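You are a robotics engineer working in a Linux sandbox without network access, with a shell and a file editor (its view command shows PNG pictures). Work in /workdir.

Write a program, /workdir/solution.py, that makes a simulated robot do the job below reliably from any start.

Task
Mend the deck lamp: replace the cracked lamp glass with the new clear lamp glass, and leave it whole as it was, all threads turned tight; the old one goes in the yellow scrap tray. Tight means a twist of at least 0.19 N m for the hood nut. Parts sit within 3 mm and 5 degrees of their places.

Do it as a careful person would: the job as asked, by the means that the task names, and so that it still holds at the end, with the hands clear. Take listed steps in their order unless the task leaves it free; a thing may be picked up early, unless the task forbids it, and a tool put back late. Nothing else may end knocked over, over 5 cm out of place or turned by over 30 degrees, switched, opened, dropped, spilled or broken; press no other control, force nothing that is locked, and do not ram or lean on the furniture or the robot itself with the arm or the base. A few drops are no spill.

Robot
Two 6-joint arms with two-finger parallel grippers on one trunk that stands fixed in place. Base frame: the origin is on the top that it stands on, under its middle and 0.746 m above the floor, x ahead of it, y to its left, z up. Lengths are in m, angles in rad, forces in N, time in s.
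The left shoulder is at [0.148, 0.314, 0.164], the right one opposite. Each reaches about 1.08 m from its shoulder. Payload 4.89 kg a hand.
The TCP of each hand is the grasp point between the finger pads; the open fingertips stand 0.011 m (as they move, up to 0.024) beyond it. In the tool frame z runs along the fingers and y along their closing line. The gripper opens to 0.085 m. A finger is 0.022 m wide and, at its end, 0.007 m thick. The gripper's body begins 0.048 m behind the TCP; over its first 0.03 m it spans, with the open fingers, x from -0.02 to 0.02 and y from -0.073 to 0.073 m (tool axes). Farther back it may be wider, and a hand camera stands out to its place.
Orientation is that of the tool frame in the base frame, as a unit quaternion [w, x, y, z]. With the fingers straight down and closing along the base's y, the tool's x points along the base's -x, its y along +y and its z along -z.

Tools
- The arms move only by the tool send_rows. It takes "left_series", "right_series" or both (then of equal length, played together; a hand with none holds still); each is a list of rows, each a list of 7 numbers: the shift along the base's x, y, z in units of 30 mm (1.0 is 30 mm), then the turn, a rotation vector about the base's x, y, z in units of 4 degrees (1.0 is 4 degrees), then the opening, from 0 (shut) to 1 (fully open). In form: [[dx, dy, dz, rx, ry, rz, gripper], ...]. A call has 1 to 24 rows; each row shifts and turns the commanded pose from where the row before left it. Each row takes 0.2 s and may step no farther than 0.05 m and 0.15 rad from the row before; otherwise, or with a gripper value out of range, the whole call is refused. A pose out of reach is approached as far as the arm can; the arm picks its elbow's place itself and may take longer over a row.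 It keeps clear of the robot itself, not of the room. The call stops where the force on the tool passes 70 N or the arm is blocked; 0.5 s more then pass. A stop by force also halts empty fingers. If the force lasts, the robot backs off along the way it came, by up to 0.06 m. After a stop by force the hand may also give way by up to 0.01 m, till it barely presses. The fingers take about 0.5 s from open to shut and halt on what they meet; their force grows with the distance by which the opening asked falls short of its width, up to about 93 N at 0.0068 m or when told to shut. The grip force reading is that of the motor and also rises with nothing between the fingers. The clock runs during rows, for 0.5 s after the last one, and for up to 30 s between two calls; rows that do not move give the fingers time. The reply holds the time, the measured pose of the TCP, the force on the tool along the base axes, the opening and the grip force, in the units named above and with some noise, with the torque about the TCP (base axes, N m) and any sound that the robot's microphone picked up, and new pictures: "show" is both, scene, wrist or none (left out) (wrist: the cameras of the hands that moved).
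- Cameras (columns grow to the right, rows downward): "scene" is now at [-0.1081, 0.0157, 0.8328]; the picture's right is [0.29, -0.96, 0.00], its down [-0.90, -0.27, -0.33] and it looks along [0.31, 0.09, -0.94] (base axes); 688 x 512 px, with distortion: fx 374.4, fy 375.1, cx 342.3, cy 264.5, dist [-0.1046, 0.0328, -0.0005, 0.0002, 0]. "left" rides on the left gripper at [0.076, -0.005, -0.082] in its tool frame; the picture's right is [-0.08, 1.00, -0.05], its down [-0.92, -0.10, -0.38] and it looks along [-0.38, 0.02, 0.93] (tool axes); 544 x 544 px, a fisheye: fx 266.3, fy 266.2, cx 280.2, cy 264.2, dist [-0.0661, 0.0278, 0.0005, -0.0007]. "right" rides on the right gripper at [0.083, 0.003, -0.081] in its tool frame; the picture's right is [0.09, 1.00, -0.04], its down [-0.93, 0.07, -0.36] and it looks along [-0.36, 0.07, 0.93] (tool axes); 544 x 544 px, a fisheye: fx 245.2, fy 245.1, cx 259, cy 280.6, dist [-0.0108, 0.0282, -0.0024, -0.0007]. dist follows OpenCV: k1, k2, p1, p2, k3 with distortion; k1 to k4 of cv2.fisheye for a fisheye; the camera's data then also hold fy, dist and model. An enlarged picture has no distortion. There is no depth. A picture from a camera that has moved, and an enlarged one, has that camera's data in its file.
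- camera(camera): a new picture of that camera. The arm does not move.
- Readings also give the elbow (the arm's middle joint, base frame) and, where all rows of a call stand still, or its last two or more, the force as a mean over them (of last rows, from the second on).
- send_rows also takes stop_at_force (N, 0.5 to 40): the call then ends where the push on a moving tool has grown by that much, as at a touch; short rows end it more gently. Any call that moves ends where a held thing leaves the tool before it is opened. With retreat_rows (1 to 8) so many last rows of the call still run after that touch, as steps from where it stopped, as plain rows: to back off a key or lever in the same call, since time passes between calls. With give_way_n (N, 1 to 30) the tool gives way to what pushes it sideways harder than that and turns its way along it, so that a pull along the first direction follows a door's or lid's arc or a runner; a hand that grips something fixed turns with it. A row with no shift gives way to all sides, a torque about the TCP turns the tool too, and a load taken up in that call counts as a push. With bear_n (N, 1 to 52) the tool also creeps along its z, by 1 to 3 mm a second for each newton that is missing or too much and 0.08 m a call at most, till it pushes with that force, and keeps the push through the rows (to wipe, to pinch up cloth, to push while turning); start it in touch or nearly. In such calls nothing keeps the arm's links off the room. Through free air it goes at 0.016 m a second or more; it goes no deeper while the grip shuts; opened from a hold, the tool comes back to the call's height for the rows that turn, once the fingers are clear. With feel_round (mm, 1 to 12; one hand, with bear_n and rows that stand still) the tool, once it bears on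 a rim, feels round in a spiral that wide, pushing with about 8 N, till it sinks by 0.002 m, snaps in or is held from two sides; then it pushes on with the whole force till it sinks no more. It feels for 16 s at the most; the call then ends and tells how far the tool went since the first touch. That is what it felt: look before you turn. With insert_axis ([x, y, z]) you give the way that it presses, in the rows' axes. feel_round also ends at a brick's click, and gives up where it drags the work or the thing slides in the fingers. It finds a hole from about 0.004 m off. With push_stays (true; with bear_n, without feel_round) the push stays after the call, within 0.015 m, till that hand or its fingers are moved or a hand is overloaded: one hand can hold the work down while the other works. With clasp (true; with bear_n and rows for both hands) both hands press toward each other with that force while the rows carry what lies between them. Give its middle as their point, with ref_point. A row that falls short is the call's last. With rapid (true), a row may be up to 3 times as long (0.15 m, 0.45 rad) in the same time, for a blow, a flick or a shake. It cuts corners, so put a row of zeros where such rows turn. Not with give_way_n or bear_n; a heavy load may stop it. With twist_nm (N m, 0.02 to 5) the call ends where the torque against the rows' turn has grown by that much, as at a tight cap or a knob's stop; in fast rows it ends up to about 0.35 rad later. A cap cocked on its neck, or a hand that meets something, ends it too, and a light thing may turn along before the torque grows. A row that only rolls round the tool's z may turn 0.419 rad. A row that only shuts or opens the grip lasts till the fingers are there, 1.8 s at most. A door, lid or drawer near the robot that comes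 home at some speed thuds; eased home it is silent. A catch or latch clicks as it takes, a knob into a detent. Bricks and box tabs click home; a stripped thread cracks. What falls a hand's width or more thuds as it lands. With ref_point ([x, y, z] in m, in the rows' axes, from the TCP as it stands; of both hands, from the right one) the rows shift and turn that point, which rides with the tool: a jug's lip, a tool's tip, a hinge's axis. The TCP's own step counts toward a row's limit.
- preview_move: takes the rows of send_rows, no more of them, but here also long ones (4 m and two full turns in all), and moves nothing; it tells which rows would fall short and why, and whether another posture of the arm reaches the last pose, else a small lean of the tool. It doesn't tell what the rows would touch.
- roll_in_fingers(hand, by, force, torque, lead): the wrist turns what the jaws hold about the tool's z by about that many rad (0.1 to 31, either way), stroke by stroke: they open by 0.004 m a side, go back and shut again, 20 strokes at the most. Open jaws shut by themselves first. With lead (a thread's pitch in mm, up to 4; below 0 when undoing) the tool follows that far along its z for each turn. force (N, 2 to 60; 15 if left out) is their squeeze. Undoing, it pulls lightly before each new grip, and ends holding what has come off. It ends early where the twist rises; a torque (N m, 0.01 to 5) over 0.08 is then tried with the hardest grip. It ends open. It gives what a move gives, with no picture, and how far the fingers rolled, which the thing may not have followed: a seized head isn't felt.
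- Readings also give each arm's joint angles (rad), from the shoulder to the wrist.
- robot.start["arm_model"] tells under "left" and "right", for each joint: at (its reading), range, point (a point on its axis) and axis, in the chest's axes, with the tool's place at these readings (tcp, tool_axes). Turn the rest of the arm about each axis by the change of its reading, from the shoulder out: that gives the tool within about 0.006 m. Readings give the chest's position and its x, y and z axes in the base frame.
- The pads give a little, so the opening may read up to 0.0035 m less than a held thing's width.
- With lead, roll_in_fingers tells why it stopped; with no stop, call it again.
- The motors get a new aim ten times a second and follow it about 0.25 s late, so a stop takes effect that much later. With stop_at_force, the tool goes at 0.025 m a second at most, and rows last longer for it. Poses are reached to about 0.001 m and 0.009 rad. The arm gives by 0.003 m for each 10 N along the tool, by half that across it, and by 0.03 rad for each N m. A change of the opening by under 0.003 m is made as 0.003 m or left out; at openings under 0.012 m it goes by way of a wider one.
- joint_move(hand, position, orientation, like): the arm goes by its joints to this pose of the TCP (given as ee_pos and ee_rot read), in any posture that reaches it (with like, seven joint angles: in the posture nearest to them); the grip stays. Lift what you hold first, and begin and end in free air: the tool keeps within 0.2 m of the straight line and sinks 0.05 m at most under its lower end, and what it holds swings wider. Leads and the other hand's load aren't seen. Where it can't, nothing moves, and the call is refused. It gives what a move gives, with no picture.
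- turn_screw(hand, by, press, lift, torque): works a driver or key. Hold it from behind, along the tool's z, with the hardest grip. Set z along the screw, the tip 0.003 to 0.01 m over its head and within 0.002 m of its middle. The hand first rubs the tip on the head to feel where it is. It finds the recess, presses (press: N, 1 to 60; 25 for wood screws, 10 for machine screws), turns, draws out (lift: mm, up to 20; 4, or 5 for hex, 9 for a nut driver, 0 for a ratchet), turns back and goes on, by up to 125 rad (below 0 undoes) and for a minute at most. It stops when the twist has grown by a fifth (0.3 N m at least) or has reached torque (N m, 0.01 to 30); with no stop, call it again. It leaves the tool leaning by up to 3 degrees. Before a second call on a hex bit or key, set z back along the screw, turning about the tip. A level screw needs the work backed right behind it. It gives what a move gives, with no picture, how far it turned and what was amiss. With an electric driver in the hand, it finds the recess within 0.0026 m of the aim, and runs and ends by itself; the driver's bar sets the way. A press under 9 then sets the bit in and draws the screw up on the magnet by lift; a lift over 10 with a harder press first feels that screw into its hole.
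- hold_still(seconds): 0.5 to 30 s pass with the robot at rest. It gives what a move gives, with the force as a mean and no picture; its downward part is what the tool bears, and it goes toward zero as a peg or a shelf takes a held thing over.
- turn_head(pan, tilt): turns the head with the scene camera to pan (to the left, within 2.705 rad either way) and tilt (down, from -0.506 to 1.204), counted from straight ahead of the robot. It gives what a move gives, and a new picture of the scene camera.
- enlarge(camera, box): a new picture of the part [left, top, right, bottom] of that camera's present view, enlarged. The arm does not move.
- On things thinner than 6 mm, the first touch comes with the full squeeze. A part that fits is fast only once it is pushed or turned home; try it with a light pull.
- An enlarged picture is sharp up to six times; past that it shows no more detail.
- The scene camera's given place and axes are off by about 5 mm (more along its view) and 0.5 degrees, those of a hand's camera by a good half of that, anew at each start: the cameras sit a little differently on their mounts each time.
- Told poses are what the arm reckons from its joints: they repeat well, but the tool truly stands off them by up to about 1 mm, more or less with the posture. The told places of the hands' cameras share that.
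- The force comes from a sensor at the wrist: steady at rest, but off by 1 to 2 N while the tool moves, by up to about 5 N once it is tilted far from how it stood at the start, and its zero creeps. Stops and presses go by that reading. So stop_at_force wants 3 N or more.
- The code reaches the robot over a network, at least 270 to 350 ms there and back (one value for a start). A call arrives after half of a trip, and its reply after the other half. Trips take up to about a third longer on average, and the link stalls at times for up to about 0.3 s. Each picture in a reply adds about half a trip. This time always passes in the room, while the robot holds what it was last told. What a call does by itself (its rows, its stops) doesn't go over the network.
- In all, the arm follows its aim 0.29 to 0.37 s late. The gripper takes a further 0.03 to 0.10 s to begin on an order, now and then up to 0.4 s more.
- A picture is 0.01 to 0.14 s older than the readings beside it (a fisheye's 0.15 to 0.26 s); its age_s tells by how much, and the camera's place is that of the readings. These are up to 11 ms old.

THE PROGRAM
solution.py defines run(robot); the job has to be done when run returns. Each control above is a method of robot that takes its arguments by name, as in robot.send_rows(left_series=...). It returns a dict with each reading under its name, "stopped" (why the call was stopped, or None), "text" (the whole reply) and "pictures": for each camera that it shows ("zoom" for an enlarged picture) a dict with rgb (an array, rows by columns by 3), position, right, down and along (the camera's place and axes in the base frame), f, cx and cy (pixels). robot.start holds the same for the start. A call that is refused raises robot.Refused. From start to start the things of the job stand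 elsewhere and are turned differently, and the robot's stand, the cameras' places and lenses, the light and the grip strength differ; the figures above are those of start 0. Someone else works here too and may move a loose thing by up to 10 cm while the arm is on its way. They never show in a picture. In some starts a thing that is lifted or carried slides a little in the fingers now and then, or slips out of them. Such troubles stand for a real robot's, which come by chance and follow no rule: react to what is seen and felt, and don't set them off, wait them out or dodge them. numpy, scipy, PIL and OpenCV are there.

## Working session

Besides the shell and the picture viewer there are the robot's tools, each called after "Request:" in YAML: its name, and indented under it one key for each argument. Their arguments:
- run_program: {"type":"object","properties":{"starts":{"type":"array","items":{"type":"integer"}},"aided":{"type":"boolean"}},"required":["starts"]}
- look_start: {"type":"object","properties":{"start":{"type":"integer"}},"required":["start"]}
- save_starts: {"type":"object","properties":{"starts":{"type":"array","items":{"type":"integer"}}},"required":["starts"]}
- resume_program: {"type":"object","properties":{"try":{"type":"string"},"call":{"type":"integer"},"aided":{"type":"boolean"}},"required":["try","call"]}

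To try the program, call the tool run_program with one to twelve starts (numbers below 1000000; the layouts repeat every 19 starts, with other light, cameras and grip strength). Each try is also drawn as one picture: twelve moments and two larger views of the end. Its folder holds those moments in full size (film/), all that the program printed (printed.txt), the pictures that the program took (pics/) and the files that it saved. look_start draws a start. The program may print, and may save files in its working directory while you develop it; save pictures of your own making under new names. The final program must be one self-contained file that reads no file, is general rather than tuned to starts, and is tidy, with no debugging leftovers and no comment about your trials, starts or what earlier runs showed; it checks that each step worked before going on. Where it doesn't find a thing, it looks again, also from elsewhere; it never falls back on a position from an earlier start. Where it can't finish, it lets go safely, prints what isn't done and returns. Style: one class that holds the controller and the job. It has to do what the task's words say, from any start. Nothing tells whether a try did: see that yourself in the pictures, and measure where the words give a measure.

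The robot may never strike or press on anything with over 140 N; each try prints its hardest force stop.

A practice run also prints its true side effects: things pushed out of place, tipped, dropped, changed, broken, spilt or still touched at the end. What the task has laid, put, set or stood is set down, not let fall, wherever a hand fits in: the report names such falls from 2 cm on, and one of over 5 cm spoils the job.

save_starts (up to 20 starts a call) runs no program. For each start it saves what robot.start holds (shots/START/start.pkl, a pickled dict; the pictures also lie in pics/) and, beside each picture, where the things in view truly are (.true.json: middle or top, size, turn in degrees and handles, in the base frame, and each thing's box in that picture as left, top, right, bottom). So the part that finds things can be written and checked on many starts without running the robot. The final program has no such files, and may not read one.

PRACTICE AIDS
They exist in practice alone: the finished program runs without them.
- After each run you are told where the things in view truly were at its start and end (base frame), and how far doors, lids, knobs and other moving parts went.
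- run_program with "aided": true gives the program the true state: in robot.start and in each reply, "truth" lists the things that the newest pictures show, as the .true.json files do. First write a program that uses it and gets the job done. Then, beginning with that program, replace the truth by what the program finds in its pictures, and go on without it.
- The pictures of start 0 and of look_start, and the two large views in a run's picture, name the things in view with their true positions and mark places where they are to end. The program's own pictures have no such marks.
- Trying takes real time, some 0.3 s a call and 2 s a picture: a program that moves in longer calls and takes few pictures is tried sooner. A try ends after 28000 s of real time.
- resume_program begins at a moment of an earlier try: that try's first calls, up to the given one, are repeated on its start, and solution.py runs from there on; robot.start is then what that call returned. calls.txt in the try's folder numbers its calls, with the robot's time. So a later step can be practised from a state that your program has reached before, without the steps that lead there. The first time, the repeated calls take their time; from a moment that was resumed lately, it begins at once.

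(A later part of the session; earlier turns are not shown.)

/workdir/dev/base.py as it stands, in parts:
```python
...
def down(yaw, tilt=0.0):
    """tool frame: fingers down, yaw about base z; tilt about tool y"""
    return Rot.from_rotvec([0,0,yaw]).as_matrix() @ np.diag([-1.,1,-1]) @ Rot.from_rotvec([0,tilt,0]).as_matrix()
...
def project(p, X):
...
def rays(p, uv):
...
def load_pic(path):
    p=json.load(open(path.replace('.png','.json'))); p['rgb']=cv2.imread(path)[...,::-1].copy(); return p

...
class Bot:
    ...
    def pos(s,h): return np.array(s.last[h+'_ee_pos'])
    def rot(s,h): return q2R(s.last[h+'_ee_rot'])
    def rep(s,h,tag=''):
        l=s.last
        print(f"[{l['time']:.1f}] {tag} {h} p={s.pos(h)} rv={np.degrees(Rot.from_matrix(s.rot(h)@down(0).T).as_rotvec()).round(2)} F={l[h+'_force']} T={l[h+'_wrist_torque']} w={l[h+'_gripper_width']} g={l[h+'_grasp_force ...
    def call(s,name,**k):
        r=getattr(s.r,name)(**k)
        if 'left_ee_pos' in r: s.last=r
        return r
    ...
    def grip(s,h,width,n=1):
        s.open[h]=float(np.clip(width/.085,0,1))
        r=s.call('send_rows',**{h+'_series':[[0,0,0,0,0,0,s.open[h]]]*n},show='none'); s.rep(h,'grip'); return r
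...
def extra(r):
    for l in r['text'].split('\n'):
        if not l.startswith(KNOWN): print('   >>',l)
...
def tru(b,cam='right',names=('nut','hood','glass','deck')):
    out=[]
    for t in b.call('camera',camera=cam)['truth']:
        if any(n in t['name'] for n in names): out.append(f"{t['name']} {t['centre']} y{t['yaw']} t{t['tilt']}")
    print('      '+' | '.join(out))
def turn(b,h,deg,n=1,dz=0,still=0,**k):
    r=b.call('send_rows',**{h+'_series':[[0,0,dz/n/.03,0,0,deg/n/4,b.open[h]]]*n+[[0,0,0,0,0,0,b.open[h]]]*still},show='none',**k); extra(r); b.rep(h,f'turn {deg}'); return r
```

Request:
resume_program:
  try: "005_start4"
  call: 15
  aided: true

```text
start 4: the program ran to its end; ended at 79 s after 47 calls; force stops 0; side effects: dl nut1 is still touched; picture: runs/006_start4/film.png
truly, at the start (base frame, m): clear lamp glass middle [0.187, 0.347, 0.041], turned -91.0 degrees; lamp hood middle [0.145, 0.147, 0.159], turned -91.0 degrees; hood nut middle [0.146, 0.209, 0.148], turned -91.0 degrees; hood nut middle [0.145, 0.085, 0.148], turned -91.0 degrees; cracked lamp glass middle [0.145, 0.147, 0.091], turned -91.0 degrees; yellow scrap tray top [0.142, -0.143, 0.003], turned -91.0 degrees; leaflet middle [0.444, 0.144, 0.122], turned -91.0 degrees
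truly, at the end (base frame, m): clear lamp glass middle [0.187, 0.347, 0.041], turned -91.0 degrees; lamp hood middle [0.179, 0.137, 0.159], turned -123.0 degrees; hood nut middle [0.213, 0.189, 0.148], turned -123.0 degrees; hood nut middle [0.145, 0.085, 0.148], turned -123.0 degrees; cracked lamp glass middle [0.179, 0.137, 0.091], turned -123.0 degrees; yellow scrap tray top [0.142, -0.143, 0.003], turned -91.0 degrees; deck lamp middle [0.179, 0.137, 0.076], turned -123.0 degrees; scrap tray middle [0.142, -0.143, 0.014], turned -91.0 degrees; leaflet middle [0.444, 0.144, 0.122], turned -91.0 degrees
=[1.141, 0.105, 0.0, 1.936, 2.044, 1.574, 0.026] stop=None
[69.6] turn -4 right p=[0.1453 0.0857 0.1679] rv=[ 0.   -0.24 59.84] F=[-0.3, 0.3, 0.2] T=[0.09, -0.34, 0.11] w=0.0261 g=37.0 q=[1.141, 0.106, 0.0, 1.934, 2.042, 1.576, 0.099] stop=None
      clear lamp glass [0.187, 0.347, 0.041] y-91.0 t0 | lamp hood [0.156, 0.147, 0.159] y-100.0 t0 | hood nut [0.167, 0.208, 0.148] y-100.0 t0 | hood nut [0.145, 0.085, 0.148] y-99.0 t0 | cracked lamp glass [0.156, 0.147, 0.091] y-100.0 t0 | deck lamp [0.156, 0.147, 0.076] y-100.0 t0
[71.4] turn -4 right p=[0.1458 0.0849 0.1679] rv=[-0.12 -0.24 55.95] F=[0.2, 0.0, 0.4] T=[-0.19, -0.33, 0.09] w=0.0261 g=36.9 q=[1.14, 0.105, 0.0, 1.936, 2.042, 1.576, 0.164] stop=None
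[72.6] turn -4 right p=[0.1458 0.0852 0.1679] rv=[-0.12 -0.12 51.95] F=[-0.4, 0.5, 0.1] T=[0.13, -0.32, 0.11] w=0.0261 g=37.0 q=[1.14, 0.105, 0.0, 1.934, 2.04, 1.574, 0.236] stop=None
      clear lamp glass [0.187, 0.347, 0.041] y-91.0 t0 | lamp hood [0.164, 0.144, 0.159] y-108.0 t0 | hood nut [0.183, 0.204, 0.148] y-108.0 t0 | hood nut [0.145, 0.085, 0.148] y-107.0 t0 | cracked lamp glass [0.165, 0.144, 0.091] y-108.0 t0 | deck lamp [0.164, 0.144, 0.076] y-108.0 t0
[74.4] turn -4 right p=[0.1458 0.085  0.1679] rv=[-0.12 -0.12 47.65] F=[-0.5, -0.3, 0.1] T=[-0.08, -0.38, 0.03] w=0.0261 g=36.7 q=[1.14, 0.105, 0.0, 1.934, 2.039, 1.576, 0.307] stop=None
[75.7] turn -4 right p=[0.145  0.0853 0.1676] rv=[-0.12 -0.23 43.69] F=[0.9, 0.0, 0.1] T=[0.08, -0.22, 0.02] w=0.0261 g=37.2 q=[1.141, 0.106, 0.0, 1.934, 2.04, 1.574, 0.379] stop=None
      clear lamp glass [0.187, 0.347, 0.041] y-91.0 t0 | lamp hood [0.172, 0.141, 0.159] y-116.0 t0 | hood nut [0.199, 0.198, 0.148] y-116.0 t0 | hood nut [0.145, 0.085, 0.148] y-115.0 t0 | cracked lamp glass [0.172, 0.141, 0.091] y-116.0 t0 | deck lamp [0.172, 0.141, 0.076] y-116.0 t0
[77.4] turn -4 right p=[0.145  0.085  0.1676] rv=[ 0.   -0.23 39.77] F=[0.4, 0.0, 0.9] T=[-0.25, -0.04, 0.1] w=0.0261 g=37.0 q=[1.141, 0.105, 0.0, 1.934, 2.04, 1.574, 0.447] stop=None
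[78.7] turn -4 right p=[0.145  0.0851 0.1676] rv=[-0.12 -0.12 35.75] F=[0.4, -0.3, 0.4] T=[0.0, -0.16, 0.11] w=0.0261 g=36.9 q=[1.141, 0.105, 0.0, 1.934, 2.04, 1.574, 0.517] stop=None
      clear lamp glass [0.187, 0.347, 0.041] y-91.0 t0 | lamp hood [0.179, 0.137, 0.159] y-123.0 t0 | hood nut [0.213, 0.189, 0.148] y-123.0 t0 | hood nut [0.145, 0.085, 0.148] y-123.0 t0 | cracked lamp glass [0.179, 0.137, 0.091] y-123.0 t0 | deck lamp [0.179, 0.137, 0.076] y-123.0 t0
```

```bash
cd /workdir; cat $(ls -d runs/* | tail -1)/printed.txt | sed 's/ q=.*stop/ stop/; s/clear lamp glass[^|]*|//; s/| cracked.*//'
```

```text
[31.7]  right p=[0.1446 0.0852 0.1673] rv=[ 0.13 -0.13 89.6 ] F=[-0.1, 0.1, -0.4] T=[-0.02, -0.01, 0.0] w=0.0423 g=0.0 stop=None
[33.1] turn -20 right p=[0.1447 0.0852 0.1673] rv=[ 0.12 -0.12 69.64] F=[0.3, 0.0, 0.7] T=[0.0, 0.05, 0.01] w=0.0423 g=0.0 stop=None
[34.7] grip right p=[0.1446 0.0851 0.1675] rv=[ 0.12 -0.12 69.64] F=[0.0, -0.5, 1.5] T=[0.03, 0.08, -0.04] w=0.0264 g=38.2 stop=None
       lamp hood [0.145, 0.147, 0.159] y-91.0 t0 | hood nut [0.146, 0.209, 0.148] y-91.0 t0 | hood nut [0.144, 0.084, 0.148] y-90.0 t0 
[36.5] turn 3 right p=[0.1447 0.0851 0.1675] rv=[ 0.12 -0.12 72.59] F=[0.1, 0.0, 0.3] T=[0.12, 0.03, -0.06] w=0.0264 g=37.8 stop=None
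[37.8] turn 3 right p=[0.1448 0.0851 0.1675] rv=[ 0.25 -0.25 75.62] F=[1.1, 0.0, 0.6] T=[0.11, 0.01, -0.09] w=0.0264 g=38.1 stop=None
       lamp hood [0.139, 0.147, 0.159] y-85.0 t0 | hood nut [0.134, 0.209, 0.148] y-85.0 t0 | hood nut [0.145, 0.085, 0.148] y-84.0 t0 
[39.7] turn 3 right p=[0.1447 0.0851 0.1675] rv=[ 0.12 -0.12 78.55] F=[0.2, -0.3, 1.0] T=[0.04, -0.09, -0.03] w=0.0264 g=38.3 stop=None
[40.9] turn 3 right p=[0.1448 0.0851 0.1675] rv=[ 0.25 -0.25 81.56] F=[0.5, 0.2, -0.3] T=[-0.01, -0.03, -0.04] w=0.0264 g=38.1 stop=None
       lamp hood [0.133, 0.146, 0.159] y-79.0 t0 | hood nut [0.122, 0.207, 0.148] y-79.0 t0 | hood nut [0.145, 0.084, 0.148] y-78.0 t0 
[42.6] turn 3 right p=[0.1448 0.0851 0.1675] rv=[ 0.25 -0.25 84.73] F=[-0.4, 0.1, 0.0] T=[-0.03, 0.02, -0.05] w=0.0261 g=38.2 stop=None
[43.8] turn 3 right p=[0.1449 0.0851 0.1675] rv=[ 0.25 -0.25 87.81] F=[1.1, 0.8, 0.3] T=[0.0, 0.04, -0.09] w=0.0261 g=37.6 stop=None
       lamp hood [0.127, 0.144, 0.159] y-74.0 t0 | hood nut [0.11, 0.204, 0.148] y-74.0 t0 | hood nut [0.145, 0.084, 0.148] y-72.0 t0 
[45.5] turn 3 right p=[0.1449 0.0851 0.1675] rv=[ 0.25 -0.25 90.65] F=[0.4, -0.7, 0.2] T=[0.04, 0.05, -0.09] w=0.0261 g=37.5 stop=None
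[46.8] turn 3 right p=[0.145  0.0851 0.1675] rv=[ 0.26 -0.26 93.24] F=[0.4, 0.0, 0.2] T=[0.06, 0.02, -0.1] w=0.0261 g=37.9 stop=None
       lamp hood [0.123, 0.143, 0.159] y-69.0 t0 | hood nut [0.1, 0.201, 0.148] y-69.0 t0 | hood nut [0.145, 0.084, 0.148] y-67.0 t0 
[48.6] turn 3 right p=[0.145  0.0852 0.1675] rv=[-0.13 -0.13 96.65] F=[-0.2, 0.3, 0.1] T=[0.11, 0.0, -0.07] w=0.0261 g=37.5 stop=None
[49.9] turn 3 right p=[0.1451 0.0852 0.1675] rv=[-0.13 -0.13 99.66] F=[0.2, -0.7, 0.8] T=[0.17, -0.28, -0.05] w=0.0261 g=37.8 stop=None
       lamp hood [0.123, 0.143, 0.159] y-69.0 t0 | hood nut [0.1, 0.201, 0.148] y-69.0 t0 | hood nut [0.145, 0.085, 0.148] y-60.0 t0 
[51.6] turn 3 right p=[0.1452 0.085  0.1675] rv=[  0.    -0.13 102.59] F=[0.1, -0.3, 0.4] T=[0.1, -0.19, -0.04] w=0.0261 g=37.3 stop=None
[52.7] turn 3 right p=[0.1452 0.085  0.1675] rv=[  0.    -0.13 105.85] F=[-0.6, -0.2, 0.6] T=[0.1, -0.26, -0.02] w=0.0261 g=37.7 stop=None
       lamp hood [0.123, 0.143, 0.159] y-69.0 t0 | hood nut [0.1, 0.201, 0.148] y-69.0 t0 | hood nut [0.145, 0.085, 0.148] y-54.0 t0 
[54.4] turn 3 right p=[0.1452 0.085  0.1675] rv=[  0.13  -0.4  108.39] F=[-0.7, -0.5, -0.5] T=[0.13, -0.29, -0.01] w=0.0261 g=37.6 stop=None
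[55.7] turn 3 right p=[0.1453 0.0851 0.1676] rv=[  0.13  -0.27 111.51] F=[0.1, -0.3, 0.4] T=[0.32, -0.16, 0.0] w=0.0261 g=37.2 stop=None
       lamp hood [0.123, 0.143, 0.159] y-69.0 t0 | hood nut [0.1, 0.201, 0.148] y-69.0 t0 | hood nut [0.146, 0.085, 0.148] y-48.0 t0 
[58.0] turn -20 right p=[0.1454 0.0852 0.1675] rv=[ 0.   -0.51 91.94] F=[-0.3, 0.0, -0.1] T=[0.12, -0.26, 0.13] w=0.0261 g=37.1 stop=None
       lamp hood [0.124, 0.144, 0.159] y-70.0 t0 | hood nut [0.103, 0.202, 0.148] y-70.0 t0 | hood nut [0.145, 0.085, 0.148] y-67.0 t0 
[59.7] turn -4 right p=[0.1455 0.0854 0.1675] rv=[ 0.   -0.51 88.05] F=[0.4, 0.1, 0.0] T=[0.09, -0.25, 0.11] w=0.0261 g=37.3 stop=None
[60.9] turn -4 right p=[0.1453 0.0854 0.1675] rv=[ 0.13 -0.5  84.08] F=[-0.2, 0.6, 0.3] T=[-0.01, -0.16, 0.06] w=0.0261 g=37.0 stop=None
       lamp hood [0.131, 0.146, 0.159] y-77.0 t0 | hood nut [0.118, 0.207, 0.148] y-77.0 t0 | hood nut [0.145, 0.085, 0.148] y-75.0 t0 
[62.6] turn -4 right p=[0.1455 0.0855 0.1675] rv=[ 0.12 -0.5  80.02] F=[0.3, 0.2, 0.7] T=[0.11, -0.27, 0.1] w=0.0261 g=37.4 stop=None
[63.8] turn -4 right p=[0.145  0.0854 0.1675] rv=[ 0.12 -0.37 75.87] F=[1.1, 0.5, 0.1] T=[0.09, -0.19, 0.08] w=0.0261 g=37.1 stop=None
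       lamp hood [0.139, 0.147, 0.159] y-85.0 t0 | hood nut [0.134, 0.209, 0.148] y-85.0 t0 | hood nut [0.145, 0.085, 0.148] y-83.0 t0 
[65.5] turn -4 right p=[0.145  0.0855 0.1675] rv=[ 0.   -0.37 71.77] F=[0.4, -0.3, -0.5] T=[0.14, -0.25, 0.08] w=0.0261 g=36.9 stop=None
[66.7] turn -4 right p=[0.1451 0.0856 0.1679] rv=[ 0.   -0.36 67.98] F=[0.4, -0.2, 0.1] T=[0.14, -0.16, 0.07] w=0.0261 g=37.0 stop=None
       lamp hood [0.147, 0.148, 0.159] y-92.0 t0 | hood nut [0.15, 0.21, 0.148] y-92.0 t0 | hood nut [0.145, 0.085, 0.148] y-91.0 t0 
[68.4] turn -4 right p=[0.1451 0.0857 0.1679] rv=[-0.12 -0.24 63.85] F=[0.2, -0.4, -0.2] T=[0.14, -0.25, 0.1] w=0.0261 g=36.9 stop=None
[69.6] turn -4 right p=[0.1453 0.0857 0.1679] rv=[ 0.   -0.24 59.84] F=[-0.3, 0.3, 0.2] T=[0.09, -0.34, 0.11] w=0.0261 g=37.0 stop=None
       lamp hood [0.156, 0.147, 0.159] y-100.0 t0 | hood nut [0.167, 0.208, 0.148] y-100.0 t0 | hood nut [0.145, 0.085, 0.148] y-99.0 t0 
[71.4] turn -4 right p=[0.1458 0.0849 0.1679] rv=[-0.12 -0.24 55.95] F=[0.2, 0.0, 0.4] T=[-0.19, -0.33, 0.09] w=0.0261 g=36.9 stop=None
[72.6] turn -4 right p=[0.1458 0.0852 0.1679] rv=[-0.12 -0.12 51.95] F=[-0.4, 0.5, 0.1] T=[0.13, -0.32, 0.11] w=0.0261 g=37.0 stop=None
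       lamp hood [0.164, 0.144, 0.159] y-108.0 t0 | hood nut [0.183, 0.204, 0.148] y-108.0 t0 | hood nut [0.145, 0.085, 0.148] y-107.0 t0 
[74.4] turn -4 right p=[0.1458 0.085  0.1679] rv=[-0.12 -0.12 47.65] F=[-0.5, -0.3, 0.1] T=[-0.08, -0.38, 0.03] w=0.0261 g=36.7 stop=None
[75.7] turn -4 right p=[0.145  0.0853 0.1676] rv=[-0.12 -0.23 43.69] F=[0.9, 0.0, 0.1] T=[0.08, -0.22, 0.02] w=0.0261 g=37.2 stop=None
       lamp hood [0.172, 0.141, 0.159] y-116.0 t0 | hood nut [0.199, 0.198, 0.148] y-116.0 t0 | hood nut [0.145, 0.085, 0.148] y-115.0 t0 
[77.4] turn -4 right p=[0.145  0.085  0.1676] rv=[ 0.   -0.23 39.77] F=[0.4, 0.0, 0.9] T=[-0.25, -0.04, 0.1] w=0.0261 g=37.0 stop=None
[78.7] turn -4 right p=[0.145  0.0851 0.1676] rv=[-0.12 -0.12 35.75] F=[0.4, -0.3, 0.4] T=[0.0, -0.16, 0.11] w=0.0261 g=36.9 stop=None
       lamp hood [0.179, 0.137, 0.159] y-123.0 t0 | hood nut [0.213, 0.189, 0.148] y-123.0 t0 | hood nut [0.145, 0.085, 0.148] y-123.0 t0 
```

```bash
cd /workdir/dev; cat > last.sh <<'EOF'
cat $(ls -d /workdir/runs/* | tail -1)/printed.txt | sed 's/ q=.*stop/ stop/; s/clear lamp glass[^|]*|//; s/| cracked.*//'
EOF
cat > e4.py <<'EOF'
def run(robot):
    b=Bot(robot); b.open['right']=.042/.085
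    b.rep('right')
    turn(b,'right',20,2)
    b.grip('right',0.0); tru(b)
    turn(b,'right',0,8,bear_n=20); tru(b)
    for i in range(14):
        turn(b,'right',-3,1,still=2,bear_n=20)
        if i%2: tru(b)
        if abs(b.last['right_wrist_torque'][2])>.45: break
    for i in range(14):
        turn(b,'right',4,1,still=2,bear_n=20)
        if i%2: tru(b)
EOF
cat base.py e4.py > ../solution.py
```

```text
(no output)
```

Request:
resume_program:
  try: "005_start4"
  call: 15
  aided: true

```text
start 4: the program ran to its end; ended at 92 s after 47 calls; force stops 0; side effects: dl nut1 is still touched; picture: runs/007_start4/film.png
truly, at the start (base frame, m): clear lamp glass middle [0.187, 0.347, 0.041], turned -91.0 degrees; lamp hood middle [0.145, 0.147, 0.159], turned -91.0 degrees; hood nut middle [0.146, 0.209, 0.148], turned -91.0 degrees; hood nut middle [0.145, 0.085, 0.148], turned -91.0 degrees; cracked lamp glass middle [0.145, 0.147, 0.091], turned -91.0 degrees; yellow scrap tray top [0.142, -0.143, 0.003], turned -91.0 degrees; leaflet middle [0.444, 0.144, 0.122], turned -91.0 degrees
truly, at the end (base frame, m): clear lamp glass middle [0.187, 0.347, 0.041], turned -91.0 degrees; lamp hood middle [0.165, 0.146, 0.159], turned -108.0 degrees; hood nut middle [0.184, 0.205, 0.148], turned -108.0 degrees; hood nut middle [0.146, 0.086, 0.148], turned -78.0 degrees; cracked lamp glass middle [0.165, 0.146, 0.091], turned -108.0 degrees; yellow scrap tray top [0.142, -0.143, 0.003], turned -91.0 degrees; deck lamp middle [0.165, 0.146, 0.076], turned -108.0 degrees; scrap tray middle [0.142, -0.143, 0.014], turned -91.0 degrees; leaflet middle [0.444, 0.144, 0.122], turned -91.0 degrees
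 2.046, 1.567, -0.532] stop=None
[79.6] turn 4 right p=[0.1457 0.0871 0.1676] rv=[ 0.39 -0.26 99.65] F=[1.1, -2.0, 21.1] T=[0.04, 0.34, -0.06] w=0.0261 g=64.5 q=[1.136, 0.106, 0.0, 1.934, 2.046, 1.566, -0.602] stop=None
      clear lamp glass [0.187, 0.347, 0.041] y-91.0 t0 | lamp hood [0.165, 0.146, 0.159] y-108.0 t0 | hood nut [0.184, 0.205, 0.148] y-108.0 t0 | hood nut [0.146, 0.086, 0.148] y-101.0 t0 | cracked lamp glass [0.165, 0.146, 0.091] y-108.0 t0 | deck lamp [0.165, 0.146, 0.076] y-108.0 t0
[81.7] turn 4 right p=[0.1457 0.087  0.1676] rv=[  0.4   -0.26 103.65] F=[1.0, -2.0, 21.3] T=[0.05, 0.31, -0.06] w=0.0261 g=64.7 q=[1.136, 0.106, 0.0, 1.934, 2.046, 1.566, -0.674] stop=None
[83.3] turn 4 right p=[0.1457 0.087  0.1676] rv=[  0.4   -0.13 107.66] F=[0.8, -0.9, 18.6] T=[0.0, 0.27, -0.02] w=0.0261 g=64.9 q=[1.136, 0.106, 0.0, 1.932, 2.044, 1.566, -0.744] stop=None
      clear lamp glass [0.187, 0.347, 0.041] y-91.0 t0 | lamp hood [0.165, 0.146, 0.159] y-108.0 t0 | hood nut [0.184, 0.205, 0.148] y-108.0 t0 | hood nut [0.146, 0.086, 0.148] y-93.0 t0 | cracked lamp glass [0.165, 0.146, 0.091] y-108.0 t0 | deck lamp [0.165, 0.146, 0.076] y-108.0 t0
[85.5] turn 4 right p=[0.1457 0.0871 0.1676] rv=[  0.4    0.   111.76] F=[1.4, -1.4, 18.1] T=[0.05, 0.34, -0.01] w=0.0261 g=64.9 q=[1.136, 0.108, 0.0, 1.93, 2.039, 1.564, -0.813] stop=None
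[87.1] turn 4 right p=[0.1456 0.0871 0.1676] rv=[  0.55   0.14 115.48] F=[1.0, -1.3, 18.5] T=[0.02, 0.3, -0.04] w=0.0261 g=64.4 q=[1.136, 0.108, 0.0, 1.93, 2.037, 1.564, -0.88] stop=None
      clear lamp glass [0.187, 0.347, 0.041] y-91.0 t0 | lamp hood [0.165, 0.146, 0.159] y-108.0 t0 | hood nut [0.184, 0.205, 0.148] y-108.0 t0 | hood nut [0.146, 0.086, 0.148] y-86.0 t0 | cracked lamp glass [0.165, 0.146, 0.091] y-108.0 t0 | deck lamp [0.165, 0.146, 0.076] y-108.0 t0
[89.3] turn 4 right p=[0.1456 0.087  0.1676] rv=[  0.42   0.14 119.59] F=[1.6, -0.4, 18.8] T=[-0.2, 0.45, -0.02] w=0.0261 g=64.2 q=[1.136, 0.108, 0.0, 1.93, 2.039, 1.564, -0.953] stop=None
[90.9] turn 4 right p=[0.1456 0.087  0.1676] rv=[  0.56   0.14 123.38] F=[0.6, -2.2, 21.1] T=[-0.01, 0.29, -0.02] w=0.0261 g=65.1 q=[1.136, 0.108, 0.0, 1.929, 2.037, 1.564, -1.018] stop=None
      clear lamp glass [0.187, 0.347, 0.041] y-91.0 t0 | lamp hood [0.165, 0.146, 0.159] y-108.0 t0 | hood nut [0.184, 0.205, 0.148] y-108.0 t0 | hood nut [0.146, 0.086, 0.148] y-78.0 t0 | cracked lamp glass [0.165, 0.146, 0.091] y-108.0 t0 | deck lamp [0.165, 0.146, 0.076] y-108.0 t0
```

```bash
sh /workdir/dev/last.sh
```

```text
[31.7]  right p=[0.1446 0.0852 0.1673] rv=[ 0.13 -0.13 89.6 ] F=[-0.1, 0.1, -0.4] T=[-0.02, -0.01, 0.0] w=0.0423 g=0.0 stop=None
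[33.1] turn 20 right p=[0.1446 0.0852 0.1673] rv=[  0.27   0.   109.63] F=[0.3, 0.0, 0.7] T=[0.0, 0.05, 0.01] w=0.0423 g=0.0 stop=None
[34.7] grip right p=[0.1445 0.0851 0.1675] rv=[  0.13  -0.13 109.54] F=[-0.1, -0.5, 1.0] T=[0.03, 0.01, 0.01] w=0.0261 g=64.6 stop=None
       lamp hood [0.145, 0.147, 0.159] y-91.0 t0 | hood nut [0.146, 0.209, 0.148] y-91.0 t0 | hood nut [0.145, 0.084, 0.148] y-91.0 t0 
[37.9] turn 0 right p=[0.1455 0.0859 0.1676] rv=[  0.27  -0.13 109.63] F=[0.1, -1.6, 20.8] T=[-0.1, 0.03, 0.08] w=0.0261 g=65.5 stop=None
       lamp hood [0.146, 0.148, 0.159] y-91.0 t0 | hood nut [0.147, 0.21, 0.148] y-91.0 t0 | hood nut [0.146, 0.086, 0.148] y-91.0 t0 
[40.1] turn -3 right p=[0.1452 0.0863 0.1677] rv=[  0.27  -0.27 106.92] F=[-0.1, -1.8, 22.6] T=[0.03, 0.35, 0.17] w=0.0261 g=64.8 stop=None
[41.7] turn -3 right p=[0.1455 0.0867 0.1677] rv=[  0.26  -0.26 104.13] F=[0.7, 0.3, 21.6] T=[0.01, 0.41, 0.05] w=0.0261 g=64.2 stop=None
       lamp hood [0.151, 0.148, 0.159] y-95.0 t0 | hood nut [0.156, 0.211, 0.148] y-95.0 t0 | hood nut [0.146, 0.086, 0.148] y-96.0 t0 
[43.9] turn -3 right p=[0.1453 0.0867 0.1677] rv=[  0.39  -0.26 101.03] F=[0.1, 0.8, 20.9] T=[0.13, 0.34, 0.21] w=0.0261 g=65.0 stop=None
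[45.5] turn -3 right p=[0.1452 0.0865 0.1677] rv=[ 0.39 -0.26 98.11] F=[0.6, 0.0, 21.8] T=[-0.09, 0.31, 0.11] w=0.0261 g=65.0 stop=None
       lamp hood [0.156, 0.148, 0.159] y-100.0 t0 | hood nut [0.167, 0.209, 0.148] y-100.0 t0 | hood nut [0.145, 0.086, 0.148] y-102.0 t0 
[47.7] turn -3 right p=[0.1454 0.0868 0.1677] rv=[ 0.39 -0.26 95.11] F=[0.4, 1.3, 19.8] T=[0.14, 0.03, 0.07] w=0.0261 g=64.3 stop=None
[49.3] turn -3 right p=[0.1453 0.0867 0.1677] rv=[ 0.38 -0.38 92.11] F=[-0.1, -1.0, 20.8] T=[0.11, 0.28, 0.21] w=0.0261 g=64.5 stop=None
       lamp hood [0.162, 0.146, 0.159] y-106.0 t0 | hood nut [0.179, 0.206, 0.148] y-106.0 t0 | hood nut [0.145, 0.086, 0.148] y-108.0 t0 
[51.4] turn -3 right p=[0.1456 0.0867 0.1677] rv=[ 0.25 -0.25 89.11] F=[-0.5, -0.6, 20.5] T=[0.06, -0.17, 0.21] w=0.0261 g=64.8 stop=None
[53.2] turn -3 right p=[0.1456 0.0869 0.1677] rv=[ 0.25 -0.38 85.87] F=[0.3, -1.2, 17.8] T=[0.25, 0.14, 0.19] w=0.0261 g=64.8 stop=None
       lamp hood [0.169, 0.144, 0.159] y-112.0 t0 | hood nut [0.192, 0.202, 0.148] y-112.0 t0 | hood nut [0.146, 0.087, 0.148] y-115.0 t0 
[55.4] turn -3 right p=[0.146  0.0867 0.1677] rv=[ 0.25 -0.13 83.03] F=[0.4, -1.1, 19.1] T=[0.0, -0.02, 0.16] w=0.0261 g=64.8 stop=None
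[56.9] turn -3 right p=[0.1459 0.087  0.1676] rv=[ 0.25 -0.37 80.34] F=[0.8, -0.4, 18.8] T=[-0.22, -0.11, 0.19] w=0.0261 g=64.9 stop=None
       lamp hood [0.175, 0.142, 0.159] y-117.0 t0 | hood nut [0.203, 0.197, 0.148] y-117.0 t0 | hood nut [0.146, 0.086, 0.148] y-120.0 t0 
[59.0] turn -3 right p=[0.1457 0.087  0.1676] rv=[ 0.25 -0.37 77.18] F=[-0.9, 2.2, 17.6] T=[0.04, -0.04, 0.15] w=0.0261 g=64.6 stop=None
[60.6] turn -3 right p=[0.1461 0.0866 0.1677] rv=[ 0.25 -0.12 73.9 ] F=[0.0, 0.3, 20.7] T=[0.03, 0.05, 0.2] w=0.0261 g=64.7 stop=None
       lamp hood [0.18, 0.138, 0.159] y-124.0 t0 | hood nut [0.215, 0.19, 0.148] y-124.0 t0 | hood nut [0.146, 0.086, 0.148] y-127.0 t0 
[62.9] turn -3 right p=[0.146  0.0869 0.1677] rv=[ 0.24 -0.37 71.19] F=[0.3, -0.5, 20.9] T=[-0.07, 0.1, 0.12] w=0.0261 g=64.3 stop=None
[64.6] turn -3 right p=[0.1459 0.0866 0.1677] rv=[ 0.24 -0.49 67.98] F=[1.0, 1.0, 21.0] T=[-0.34, -0.24, 0.13] w=0.0261 g=64.8 stop=None
       lamp hood [0.185, 0.134, 0.159] y-129.0 t0 | hood nut [0.225, 0.183, 0.148] y-129.0 t0 | hood nut [0.146, 0.086, 0.148] y-133.0 t0 
[66.7] turn 4 right p=[0.1461 0.0871 0.1677] rv=[ 0.24 -0.37 71.19] F=[2.0, -0.5, 20.7] T=[0.0, 0.02, -0.1] w=0.0261 g=64.9 stop=None
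[68.3] turn 4 right p=[0.146  0.0867 0.1677] rv=[ 0.25 -0.25 75.46] F=[-0.3, 0.6, 20.4] T=[0.01, -0.01, -0.1] w=0.0261 g=64.8 stop=None
       lamp hood [0.179, 0.139, 0.159] y-122.0 t0 | hood nut [0.213, 0.192, 0.148] y-122.0 t0 | hood nut [0.146, 0.086, 0.148] y-125.0 t0 
[70.5] turn 4 right p=[0.1461 0.0871 0.1676] rv=[ 0.25 -0.25 79.29] F=[0.1, 0.0, 20.8] T=[0.07, 0.16, -0.12] w=0.0261 g=64.6 stop=None
[72.1] turn 4 right p=[0.1457 0.0867 0.1676] rv=[ 0.25 -0.13 83.11] F=[-0.6, -1.6, 21.3] T=[0.05, -0.03, -0.14] w=0.0261 g=64.4 stop=None
       lamp hood [0.172, 0.143, 0.159] y-115.0 t0 | hood nut [0.199, 0.199, 0.148] y-115.0 t0 | hood nut [0.146, 0.086, 0.148] y-118.0 t0 
[74.2] turn 4 right p=[0.1458 0.0869 0.1676] rv=[ 0.25 -0.38 87.41] F=[0.3, 1.7, 19.3] T=[-0.17, 0.36, -0.1] w=0.0261 g=64.5 stop=None
[75.8] turn 4 right p=[0.1455 0.0867 0.1676] rv=[ 0.38 -0.38 91.62] F=[1.6, 1.4, 17.7] T=[0.02, 0.24, -0.02] w=0.0261 g=64.7 stop=None
       lamp hood [0.165, 0.145, 0.159] y-108.0 t0 | hood nut [0.185, 0.205, 0.148] y-108.0 t0 | hood nut [0.146, 0.086, 0.148] y-109.0 t0 
[78.0] turn 4 right p=[0.1457 0.087  0.1676] rv=[ 0.39 -0.26 95.59] F=[0.0, -1.4, 20.9] T=[0.02, 0.04, -0.13] w=0.0261 g=64.5 stop=None
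[79.6] turn 4 right p=[0.1457 0.0871 0.1676] rv=[ 0.39 -0.26 99.65] F=[1.1, -2.0, 21.1] T=[0.04, 0.34, -0.06] w=0.0261 g=64.5 stop=None
       lamp hood [0.165, 0.146, 0.159] y-108.0 t0 | hood nut [0.184, 0.205, 0.148] y-108.0 t0 | hood nut [0.146, 0.086, 0.148] y-101.0 t0 
[81.7] turn 4 right p=[0.1457 0.087  0.1676] rv=[  0.4   -0.26 103.65] F=[1.0, -2.0, 21.3] T=[0.05, 0.31, -0.06] w=0.0261 g=64.7 stop=None
[83.3] turn 4 right p=[0.1457 0.087  0.1676] rv=[  0.4   -0.13 107.66] F=[0.8, -0.9, 18.6] T=[0.0, 0.27, -0.02] w=0.0261 g=64.9 stop=None
       lamp hood [0.165, 0.146, 0.159] y-108.0 t0 | hood nut [0.184, 0.205, 0.148] y-108.0 t0 | hood nut [0.146, 0.086, 0.148] y-93.0 t0 
[85.5] turn 4 right p=[0.1457 0.0871 0.1676] rv=[  0.4    0.   111.76] F=[1.4, -1.4, 18.1] T=[0.05, 0.34, -0.01] w=0.0261 g=64.9 stop=None
[87.1] turn 4 right p=[0.1456 0.0871 0.1676] rv=[  0.55   0.14 115.48] F=[1.0, -1.3, 18.5] T=[0.02, 0.3, -0.04] w=0.0261 g=64.4 stop=None
       lamp hood [0.165, 0.146, 0.159] y-108.0 t0 | hood nut [0.184, 0.205, 0.148] y-108.0 t0 | hood nut [0.146, 0.086, 0.148] y-86.0 t0 
[89.3] turn 4 right p=[0.1456 0.087  0.1676] rv=[  0.42   0.14 119.59] F=[1.6, -0.4, 18.8] T=[-0.2, 0.45, -0.02] w=0.0261 g=64.2 stop=None
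[90.9] turn 4 right p=[0.1456 0.087  0.1676] rv=[  0.56   0.14 123.38] F=[0.6, -2.2, 21.1] T=[-0.01, 0.29, -0.02] w=0.0261 g=65.1 stop=None
       lamp hood [0.165, 0.146, 0.159] y-108.0 t0 | hood nut [0.184, 0.205, 0.148] y-108.0 t0 | hood nut [0.146, 0.086, 0.148] y-78.0 t0 
```

```bash
cd /workdir/dev; cat >> base.py <<'EOF'
import time
def seq(b,h,steps,**k):
    """steps: list of (pos, R, width, nrows)"""
    p,R=b.pos(h),b.rot(h); rows=[]
    for P,Q,w,n in steps:
        d=np.asarray(P)-p; rv=Rot.from_matrix(Q@R.T).as_rotvec()
        b.open[h]=float(np.clip(w/.085,0,1))
        rows+=[[*map(float,d/n/.03),*map(float,np.degrees(rv/n)/4),b.open[h]]]*n
        p,R=np.asarray(P),Q
    r=b.call('send_rows',**{h+'_series':rows},show='none',**k); extra(r); b.rep(h,'seq'); return r
EOF
cat > e5.py <<'EOF'
def run(robot):
    t0=time.time()
    b=Bot(robot); h='right'; b.open[h]=.036/.085; D=.028
    c=np.array([.1448,.085,.169]); rad=np.radians
    seq(b,h,[(c,down(rad(90)),.036,2)]); tru(b)
    for a in (110,130,140,150,160,170,180,190): 
        seq(b,h,[(c,down(rad(a)),.036,3)]); tru(b)
    seq(b,h,[(c,down(rad(70)),.036,18)])
    b.grip(h,0.0)
    # does a push stay?
    for i in range(3):
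        b.call('send_rows',right_series=[[0,0,-.002/.03,0,0,0,0]],show='none'); b.rep(h,'push')
    for i in range(3):
        b.call('send_rows',right_series=[[0,0,0,0,0,0,0]]*2,show='none'); b.rep(h,'zero')
    b.call('hold_still',seconds=3); b.rep(h,'still')
    print('real',time.time()-t0)
    turn(b,h,20,3); tru(b)
    turn(b,h,20,3); tru(b)
    b.call('send_rows',right_series=[[0,0,.006/.03,0,0,0,0]],show='none'); b.rep(h,'unpush')
    b.grip(h,.036)
    print('real',time.time()-t0)
EOF
cat base.py e5.py > ../solution.py
```

```text
(no output)
```

Request:
resume_program:
  try: "005_start4"
  call: 15
  aided: true

```text
start 4: the program ran to its end; ended at 76 s after 33 calls; force stops 0; side effects: none; picture: runs/008_start4/film.png
truly, at the start (base frame, m): clear lamp glass middle [0.187, 0.347, 0.041], turned -91.0 degrees; lamp hood middle [0.145, 0.147, 0.159], turned -91.0 degrees; hood nut middle [0.146, 0.209, 0.148], turned -91.0 degrees; hood nut middle [0.145, 0.085, 0.148], turned -91.0 degrees; cracked lamp glass middle [0.145, 0.147, 0.091], turned -91.0 degrees; yellow scrap tray top [0.142, -0.143, 0.003], turned -91.0 degrees; leaflet middle [0.444, 0.144, 0.122], turned -91.0 degrees
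truly, at the end (base frame, m): clear lamp glass middle [0.187, 0.347, 0.041], turned -91.0 degrees; lamp hood middle [0.145, 0.147, 0.159], turned -90.0 degrees; hood nut middle [0.145, 0.21, 0.148], turned -90.0 degrees; hood nut middle [0.145, 0.085, 0.148], turned -50.0 degrees; cracked lamp glass middle [0.145, 0.147, 0.091], turned -90.0 degrees; yellow scrap tray top [0.142, -0.143, 0.003], turned -91.0 degrees; deck lamp middle [0.145, 0.147, 0.076], turned -90.0 degrees; scrap tray middle [0.142, -0.143, 0.014], turned -91.0 degrees; leaflet middle [0.444, 0.144, 0.122], turned -91.0 degrees
93, 2.035, 1.574, -0.075] stop=None
[59.6] push right p=[0.1449 0.0857 0.1694] rv=[-0.24 -0.12 69.64] F=[0.0, -2.2, 10.3] T=[-0.01, 0.14, 0.0] w=0.0264 g=64.4 q=[1.141, 0.105, 0.0, 1.93, 2.035, 1.574, -0.075] stop=None
[60.8] push right p=[0.1451 0.0861 0.1694] rv=[-0.12 -0.12 69.64] F=[-0.1, -2.6, 14.5] T=[0.04, 0.13, 0.01] w=0.0264 g=65.1 q=[1.141, 0.105, 0.0, 1.929, 2.035, 1.573, -0.075] stop=None
[62.2] zero right p=[0.1451 0.0861 0.1694] rv=[-0.12 -0.12 69.64] F=[0.0, -2.6, 14.9] T=[-0.03, 0.17, -0.01] w=0.0261 g=64.8 q=[1.141, 0.105, 0.0, 1.929, 2.035, 1.573, -0.075] stop=None
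[63.6] zero right p=[0.1451 0.0861 0.1694] rv=[ 0.   -0.12 69.64] F=[0.2, -2.4, 15.2] T=[-0.05, 0.19, 0.0] w=0.0261 g=64.5 q=[1.141, 0.105, 0.0, 1.929, 2.035, 1.573, -0.075] stop=None
[65.0] zero right p=[0.1451 0.0861 0.1694] rv=[ 0.   -0.12 69.64] F=[0.4, -2.6, 14.8] T=[0.02, 0.18, -0.02] w=0.0261 g=64.8 q=[1.14, 0.105, 0.0, 1.93, 2.035, 1.573, -0.075] stop=None
[68.8] still right p=[0.1452 0.0862 0.1694] rv=[ 0.   -0.12 69.64] F=[0.9, -2.4, 14.8] T=[0.02, 0.2, -0.03] w=0.0261 g=64.1 q=[1.14, 0.105, 0.0, 1.93, 2.037, 1.571, -0.075] stop=None
real 42.83239793777466
[70.4] turn 20 right p=[0.1449 0.0863 0.1694] rv=[ 0.13 -0.13 89.68] F=[-1.1, -0.5, 15.0] T=[-0.02, 0.18, -0.02] w=0.0261 g=64.1 q=[1.14, 0.105, 0.0, 1.93, 2.037, 1.569, -0.426] stop=None
      clear lamp glass [0.187, 0.347, 0.041] y-91.0 t0 | lamp hood [0.145, 0.148, 0.159] y-90.0 t0 | hood nut [0.145, 0.21, 0.148] y-90.0 t0 | hood nut [0.145, 0.086, 0.148] y-70.0 t0 | cracked lamp glass [0.145, 0.148, 0.091] y-90.0 t0 | deck lamp [0.145, 0.148, 0.076] y-90.0 t0
[72.5] turn 20 right p=[0.1448 0.0863 0.1694] rv=[  0.27   0.   109.54] F=[-2.0, -0.2, 14.3] T=[-0.11, 0.02, -0.02] w=0.0261 g=64.5 q=[1.14, 0.105, 0.0, 1.93, 2.037, 1.567, -0.773] stop=None
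      clear lamp glass [0.187, 0.347, 0.041] y-91.0 t0 | lamp hood [0.145, 0.148, 0.159] y-90.0 t0 | hood nut [0.145, 0.21, 0.148] y-90.0 t0 | hood nut [0.145, 0.086, 0.148] y-50.0 t0 | cracked lamp glass [0.145, 0.148, 0.091] y-90.0 t0 | deck lamp [0.145, 0.148, 0.076] y-90.0 t0
[74.4] unpush right p=[0.145  0.0857 0.1695] rv=[  0.27   0.   109.54] F=[-0.6, 0.7, 0.8] T=[0.07, 0.0, 0.01] w=0.0261 g=64.8 q=[1.138, 0.103, 0.0, 1.932, 2.037, 1.567, -0.775] stop=None
[75.8] grip right p=[0.145  0.0857 0.1695] rv=[ -0.27   0.27 109.63] F=[-0.1, 0.3, 0.2] T=[-0.05, -0.02, 0.01] w=0.036 g=0.2 q=[1.141, 0.106, 0.0, 1.925, 2.028, 1.573, -0.771] stop=None
real 56.17234539985657
```

```bash
sh /workdir/dev/last.sh
```

```text
[33.8] seq right p=[0.1456 0.0854 0.1692] rv=[ 0.13 -0.13 90.16] F=[0.0, 0.1, -0.1] T=[-0.01, 0.0, 0.01] w=0.0363 g=0.0 stop=None
       lamp hood [0.145, 0.147, 0.159] y-91.0 t0 | hood nut [0.146, 0.209, 0.148] y-91.0 t0 | hood nut [0.145, 0.085, 0.148] y-91.0 t0 
[35.9] seq right p=[0.1445 0.0846 0.1694] rv=[ -0.27   0.27 110.04] F=[0.1, 0.6, 0.2] T=[-0.08, 0.02, 0.0] w=0.0363 g=0.1 stop=None
       lamp hood [0.145, 0.147, 0.159] y-91.0 t0 | hood nut [0.146, 0.209, 0.148] y-91.0 t0 | hood nut [0.145, 0.085, 0.148] y-91.0 t0 
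[38.0] seq right p=[0.145  0.0854 0.1683] rv=[  0.14   0.   129.95] F=[0.1, 0.7, 0.0] T=[-0.09, 0.0, 0.0] w=0.0363 g=0.0 stop=None
       lamp hood [0.145, 0.147, 0.159] y-91.0 t0 | hood nut [0.146, 0.209, 0.148] y-91.0 t0 | hood nut [0.145, 0.085, 0.148] y-91.0 t0 
[40.1] seq right p=[0.1443 0.0848 0.1691] rv=[  0.15   0.15 139.76] F=[1.0, -0.1, 0.2] T=[0.02, 0.13, 0.01] w=0.0363 g=0.0 stop=None
       lamp hood [0.145, 0.147, 0.159] y-91.0 t0 | hood nut [0.146, 0.209, 0.148] y-91.0 t0 | hood nut [0.145, 0.085, 0.148] y-91.0 t0 
[42.2] seq right p=[0.1453 0.0851 0.169 ] rv=[  0.     0.   150.34] F=[-0.1, -0.3, 0.3] T=[0.05, -0.03, 0.0] w=0.0363 g=0.0 stop=None
       lamp hood [0.145, 0.147, 0.159] y-91.0 t0 | hood nut [0.146, 0.209, 0.148] y-91.0 t0 | hood nut [0.145, 0.085, 0.148] y-91.0 t0 
[44.3] seq right p=[0.144  0.0849 0.1691] rv=[ -0.16   0.   159.83] F=[0.6, 0.5, 0.1] T=[-0.06, 0.08, 0.02] w=0.0363 g=0.1 stop=None
       lamp hood [0.145, 0.147, 0.159] y-91.0 t0 | hood nut [0.146, 0.209, 0.148] y-91.0 t0 | hood nut [0.145, 0.085, 0.148] y-91.0 t0 
[46.5] seq right p=[0.1452 0.0848 0.169 ] rv=[  0.    0.  169.9] F=[0.5, 0.2, -0.6] T=[-0.02, 0.06, 0.01] w=0.0363 g=0.1 stop=None
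       lamp hood [0.145, 0.147, 0.159] y-91.0 t0 | hood nut [0.146, 0.209, 0.148] y-91.0 t0 | hood nut [0.145, 0.085, 0.148] y-91.0 t0 
[48.6] seq right p=[0.1452 0.0848 0.1689] rv=[  -0.     -0.   -179.89] F=[-0.4, -0.2, 0.0] T=[0.04, -0.06, 0.01] w=0.0363 g=0.1 stop=None
       lamp hood [0.145, 0.147, 0.159] y-91.0 t0 | hood nut [0.146, 0.209, 0.148] y-91.0 t0 | hood nut [0.145, 0.085, 0.148] y-91.0 t0 
[50.8] seq right p=[0.145  0.0849 0.1687] rv=[  -0.     -0.   -169.79] F=[0.4, 0.0, -0.1] T=[0.0, 0.04, 0.0] w=0.0363 g=0.0 stop=None
       lamp hood [0.145, 0.147, 0.159] y-91.0 t0 | hood nut [0.146, 0.209, 0.148] y-91.0 t0 | hood nut [0.145, 0.085, 0.148] y-91.0 t0 
[55.8] seq right p=[0.145  0.0852 0.1692] rv=[-0.12 -0.12 69.64] F=[0.6, -0.3, 0.3] T=[0.05, 0.08, 0.01] w=0.0363 g=0.0 stop=None
[57.2] grip right p=[0.1451 0.0852 0.1693] rv=[-0.24 -0.12 69.64] F=[0.6, -0.4, 0.8] T=[0.08, 0.03, -0.01] w=0.0264 g=64.6 stop=None
[58.4] push right p=[0.1451 0.0852 0.1694] rv=[-0.24 -0.12 69.64] F=[0.4, -2.1, 5.7] T=[0.08, 0.13, -0.01] w=0.0264 g=64.6 stop=None
[59.6] push right p=[0.1449 0.0857 0.1694] rv=[-0.24 -0.12 69.64] F=[0.0, -2.2, 10.3] T=[-0.01, 0.14, 0.0] w=0.0264 g=64.4 stop=None
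[60.8] push right p=[0.1451 0.0861 0.1694] rv=[-0.12 -0.12 69.64] F=[-0.1, -2.6, 14.5] T=[0.04, 0.13, 0.01] w=0.0264 g=65.1 stop=None
[62.2] zero right p=[0.1451 0.0861 0.1694] rv=[-0.12 -0.12 69.64] F=[0.0, -2.6, 14.9] T=[-0.03, 0.17, -0.01] w=0.0261 g=64.8 stop=None
[63.6] zero right p=[0.1451 0.0861 0.1694] rv=[ 0.   -0.12 69.64] F=[0.2, -2.4, 15.2] T=[-0.05, 0.19, 0.0] w=0.0261 g=64.5 stop=None
[65.0] zero right p=[0.1451 0.0861 0.1694] rv=[ 0.   -0.12 69.64] F=[0.4, -2.6, 14.8] T=[0.02, 0.18, -0.02] w=0.0261 g=64.8 stop=None
[68.8] still right p=[0.1452 0.0862 0.1694] rv=[ 0.   -0.12 69.64] F=[0.9, -2.4, 14.8] T=[0.02, 0.2, -0.03] w=0.0261 g=64.1 stop=None
real 42.83239793777466
[70.4] turn 20 right p=[0.1449 0.0863 0.1694] rv=[ 0.13 -0.13 89.68] F=[-1.1, -0.5, 15.0] T=[-0.02, 0.18, -0.02] w=0.0261 g=64.1 stop=None
       lamp hood [0.145, 0.148, 0.159] y-90.0 t0 | hood nut [0.145, 0.21, 0.148] y-90.0 t0 | hood nut [0.145, 0.086, 0.148] y-70.0 t0 
[72.5] turn 20 right p=[0.1448 0.0863 0.1694] rv=[  0.27   0.   109.54] F=[-2.0, -0.2, 14.3] T=[-0.11, 0.02, -0.02] w=0.0261 g=64.5 stop=None
       lamp hood [0.145, 0.148, 0.159] y-90.0 t0 | hood nut [0.145, 0.21, 0.148] y-90.0 t0 | hood nut [0.145, 0.086, 0.148] y-50.0 t0 
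[74.4] unpush right p=[0.145  0.0857 0.1695] rv=[  0.27   0.   109.54] F=[-0.6, 0.7, 0.8] T=[0.07, 0.0, 0.01] w=0.0261 g=64.8 stop=None
[75.8] grip right p=[0.145  0.0857 0.1695] rv=[ -0.27   0.27 109.63] F=[-0.1, 0.3, 0.2] T=[-0.05, -0.02, 0.01] w=0.036 g=0.2 stop=None
real 56.17234539985657
```

```bash
cd /workdir/dev; cat > ov.py <<'EOF'
from base import *
def circ(c,r,n=60):
    a=np.linspace(0,2*np.pi,n); return np.array(c)+r*np.stack([np.cos(a),np.sin(a),0*a],-1)
def poly(im,p,X,col,s=1):
    uv=project(p,X); cv2.polylines(im,[np.round((uv+.5)*s-.5).astype(np.int32)],False,col,1,cv2.LINE_AA)
def line(a,b,n=20): return np.linspace(a,b,n)
def tri(obs):
    A=np.zeros((3,3)); B=np.zeros(3)
    for p,uv in obs:
        d=rays(p,uv); M=np.eye(3)-np.outer(d,d); A+=M; B+=M@np.array(p['position'])
    return np.linalg.solve(A,B)
EOF
cat > t.py <<'EOF'
from ov import *
fs=['../runs/004_start4/pics/008_right.png','../runs/004_start4/pics/012_right.png','../runs/005_start4/pics/018_right.png','../runs/005_start4/pics/006_left.png']
out=[]
for f in fs:
    p=load_pic(f); im=cv2.resize(p['rgb'][...,::-1],None,fx=1.8,fy=1.8)
    P=lambda X,c: poly(im,p,X,c,1.8)
    P(circ([0,0,0],.05),(0,255,0)); P(circ([0,0,.03],.05),(0,255,0))
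    for z in (.09,.11):
        c=[[.05,.03,z],[.05,-.03,z],[-.13,-.03,z],[-.13,.03,z],[.05,.03,z]]
        for a,b in zip(c,c[1:]): P(line(a,b),(0,255,255))
    P(line([-.02,0,.11],[-.16,0,.78]),(0,0,255))
    out.append(im)
cv2.imwrite('../v/a.png',np.vstack([np.hstack(out[:2]),np.hstack(out[2:])]))
EOF
python3 t.py
```

```text
(no output)
```

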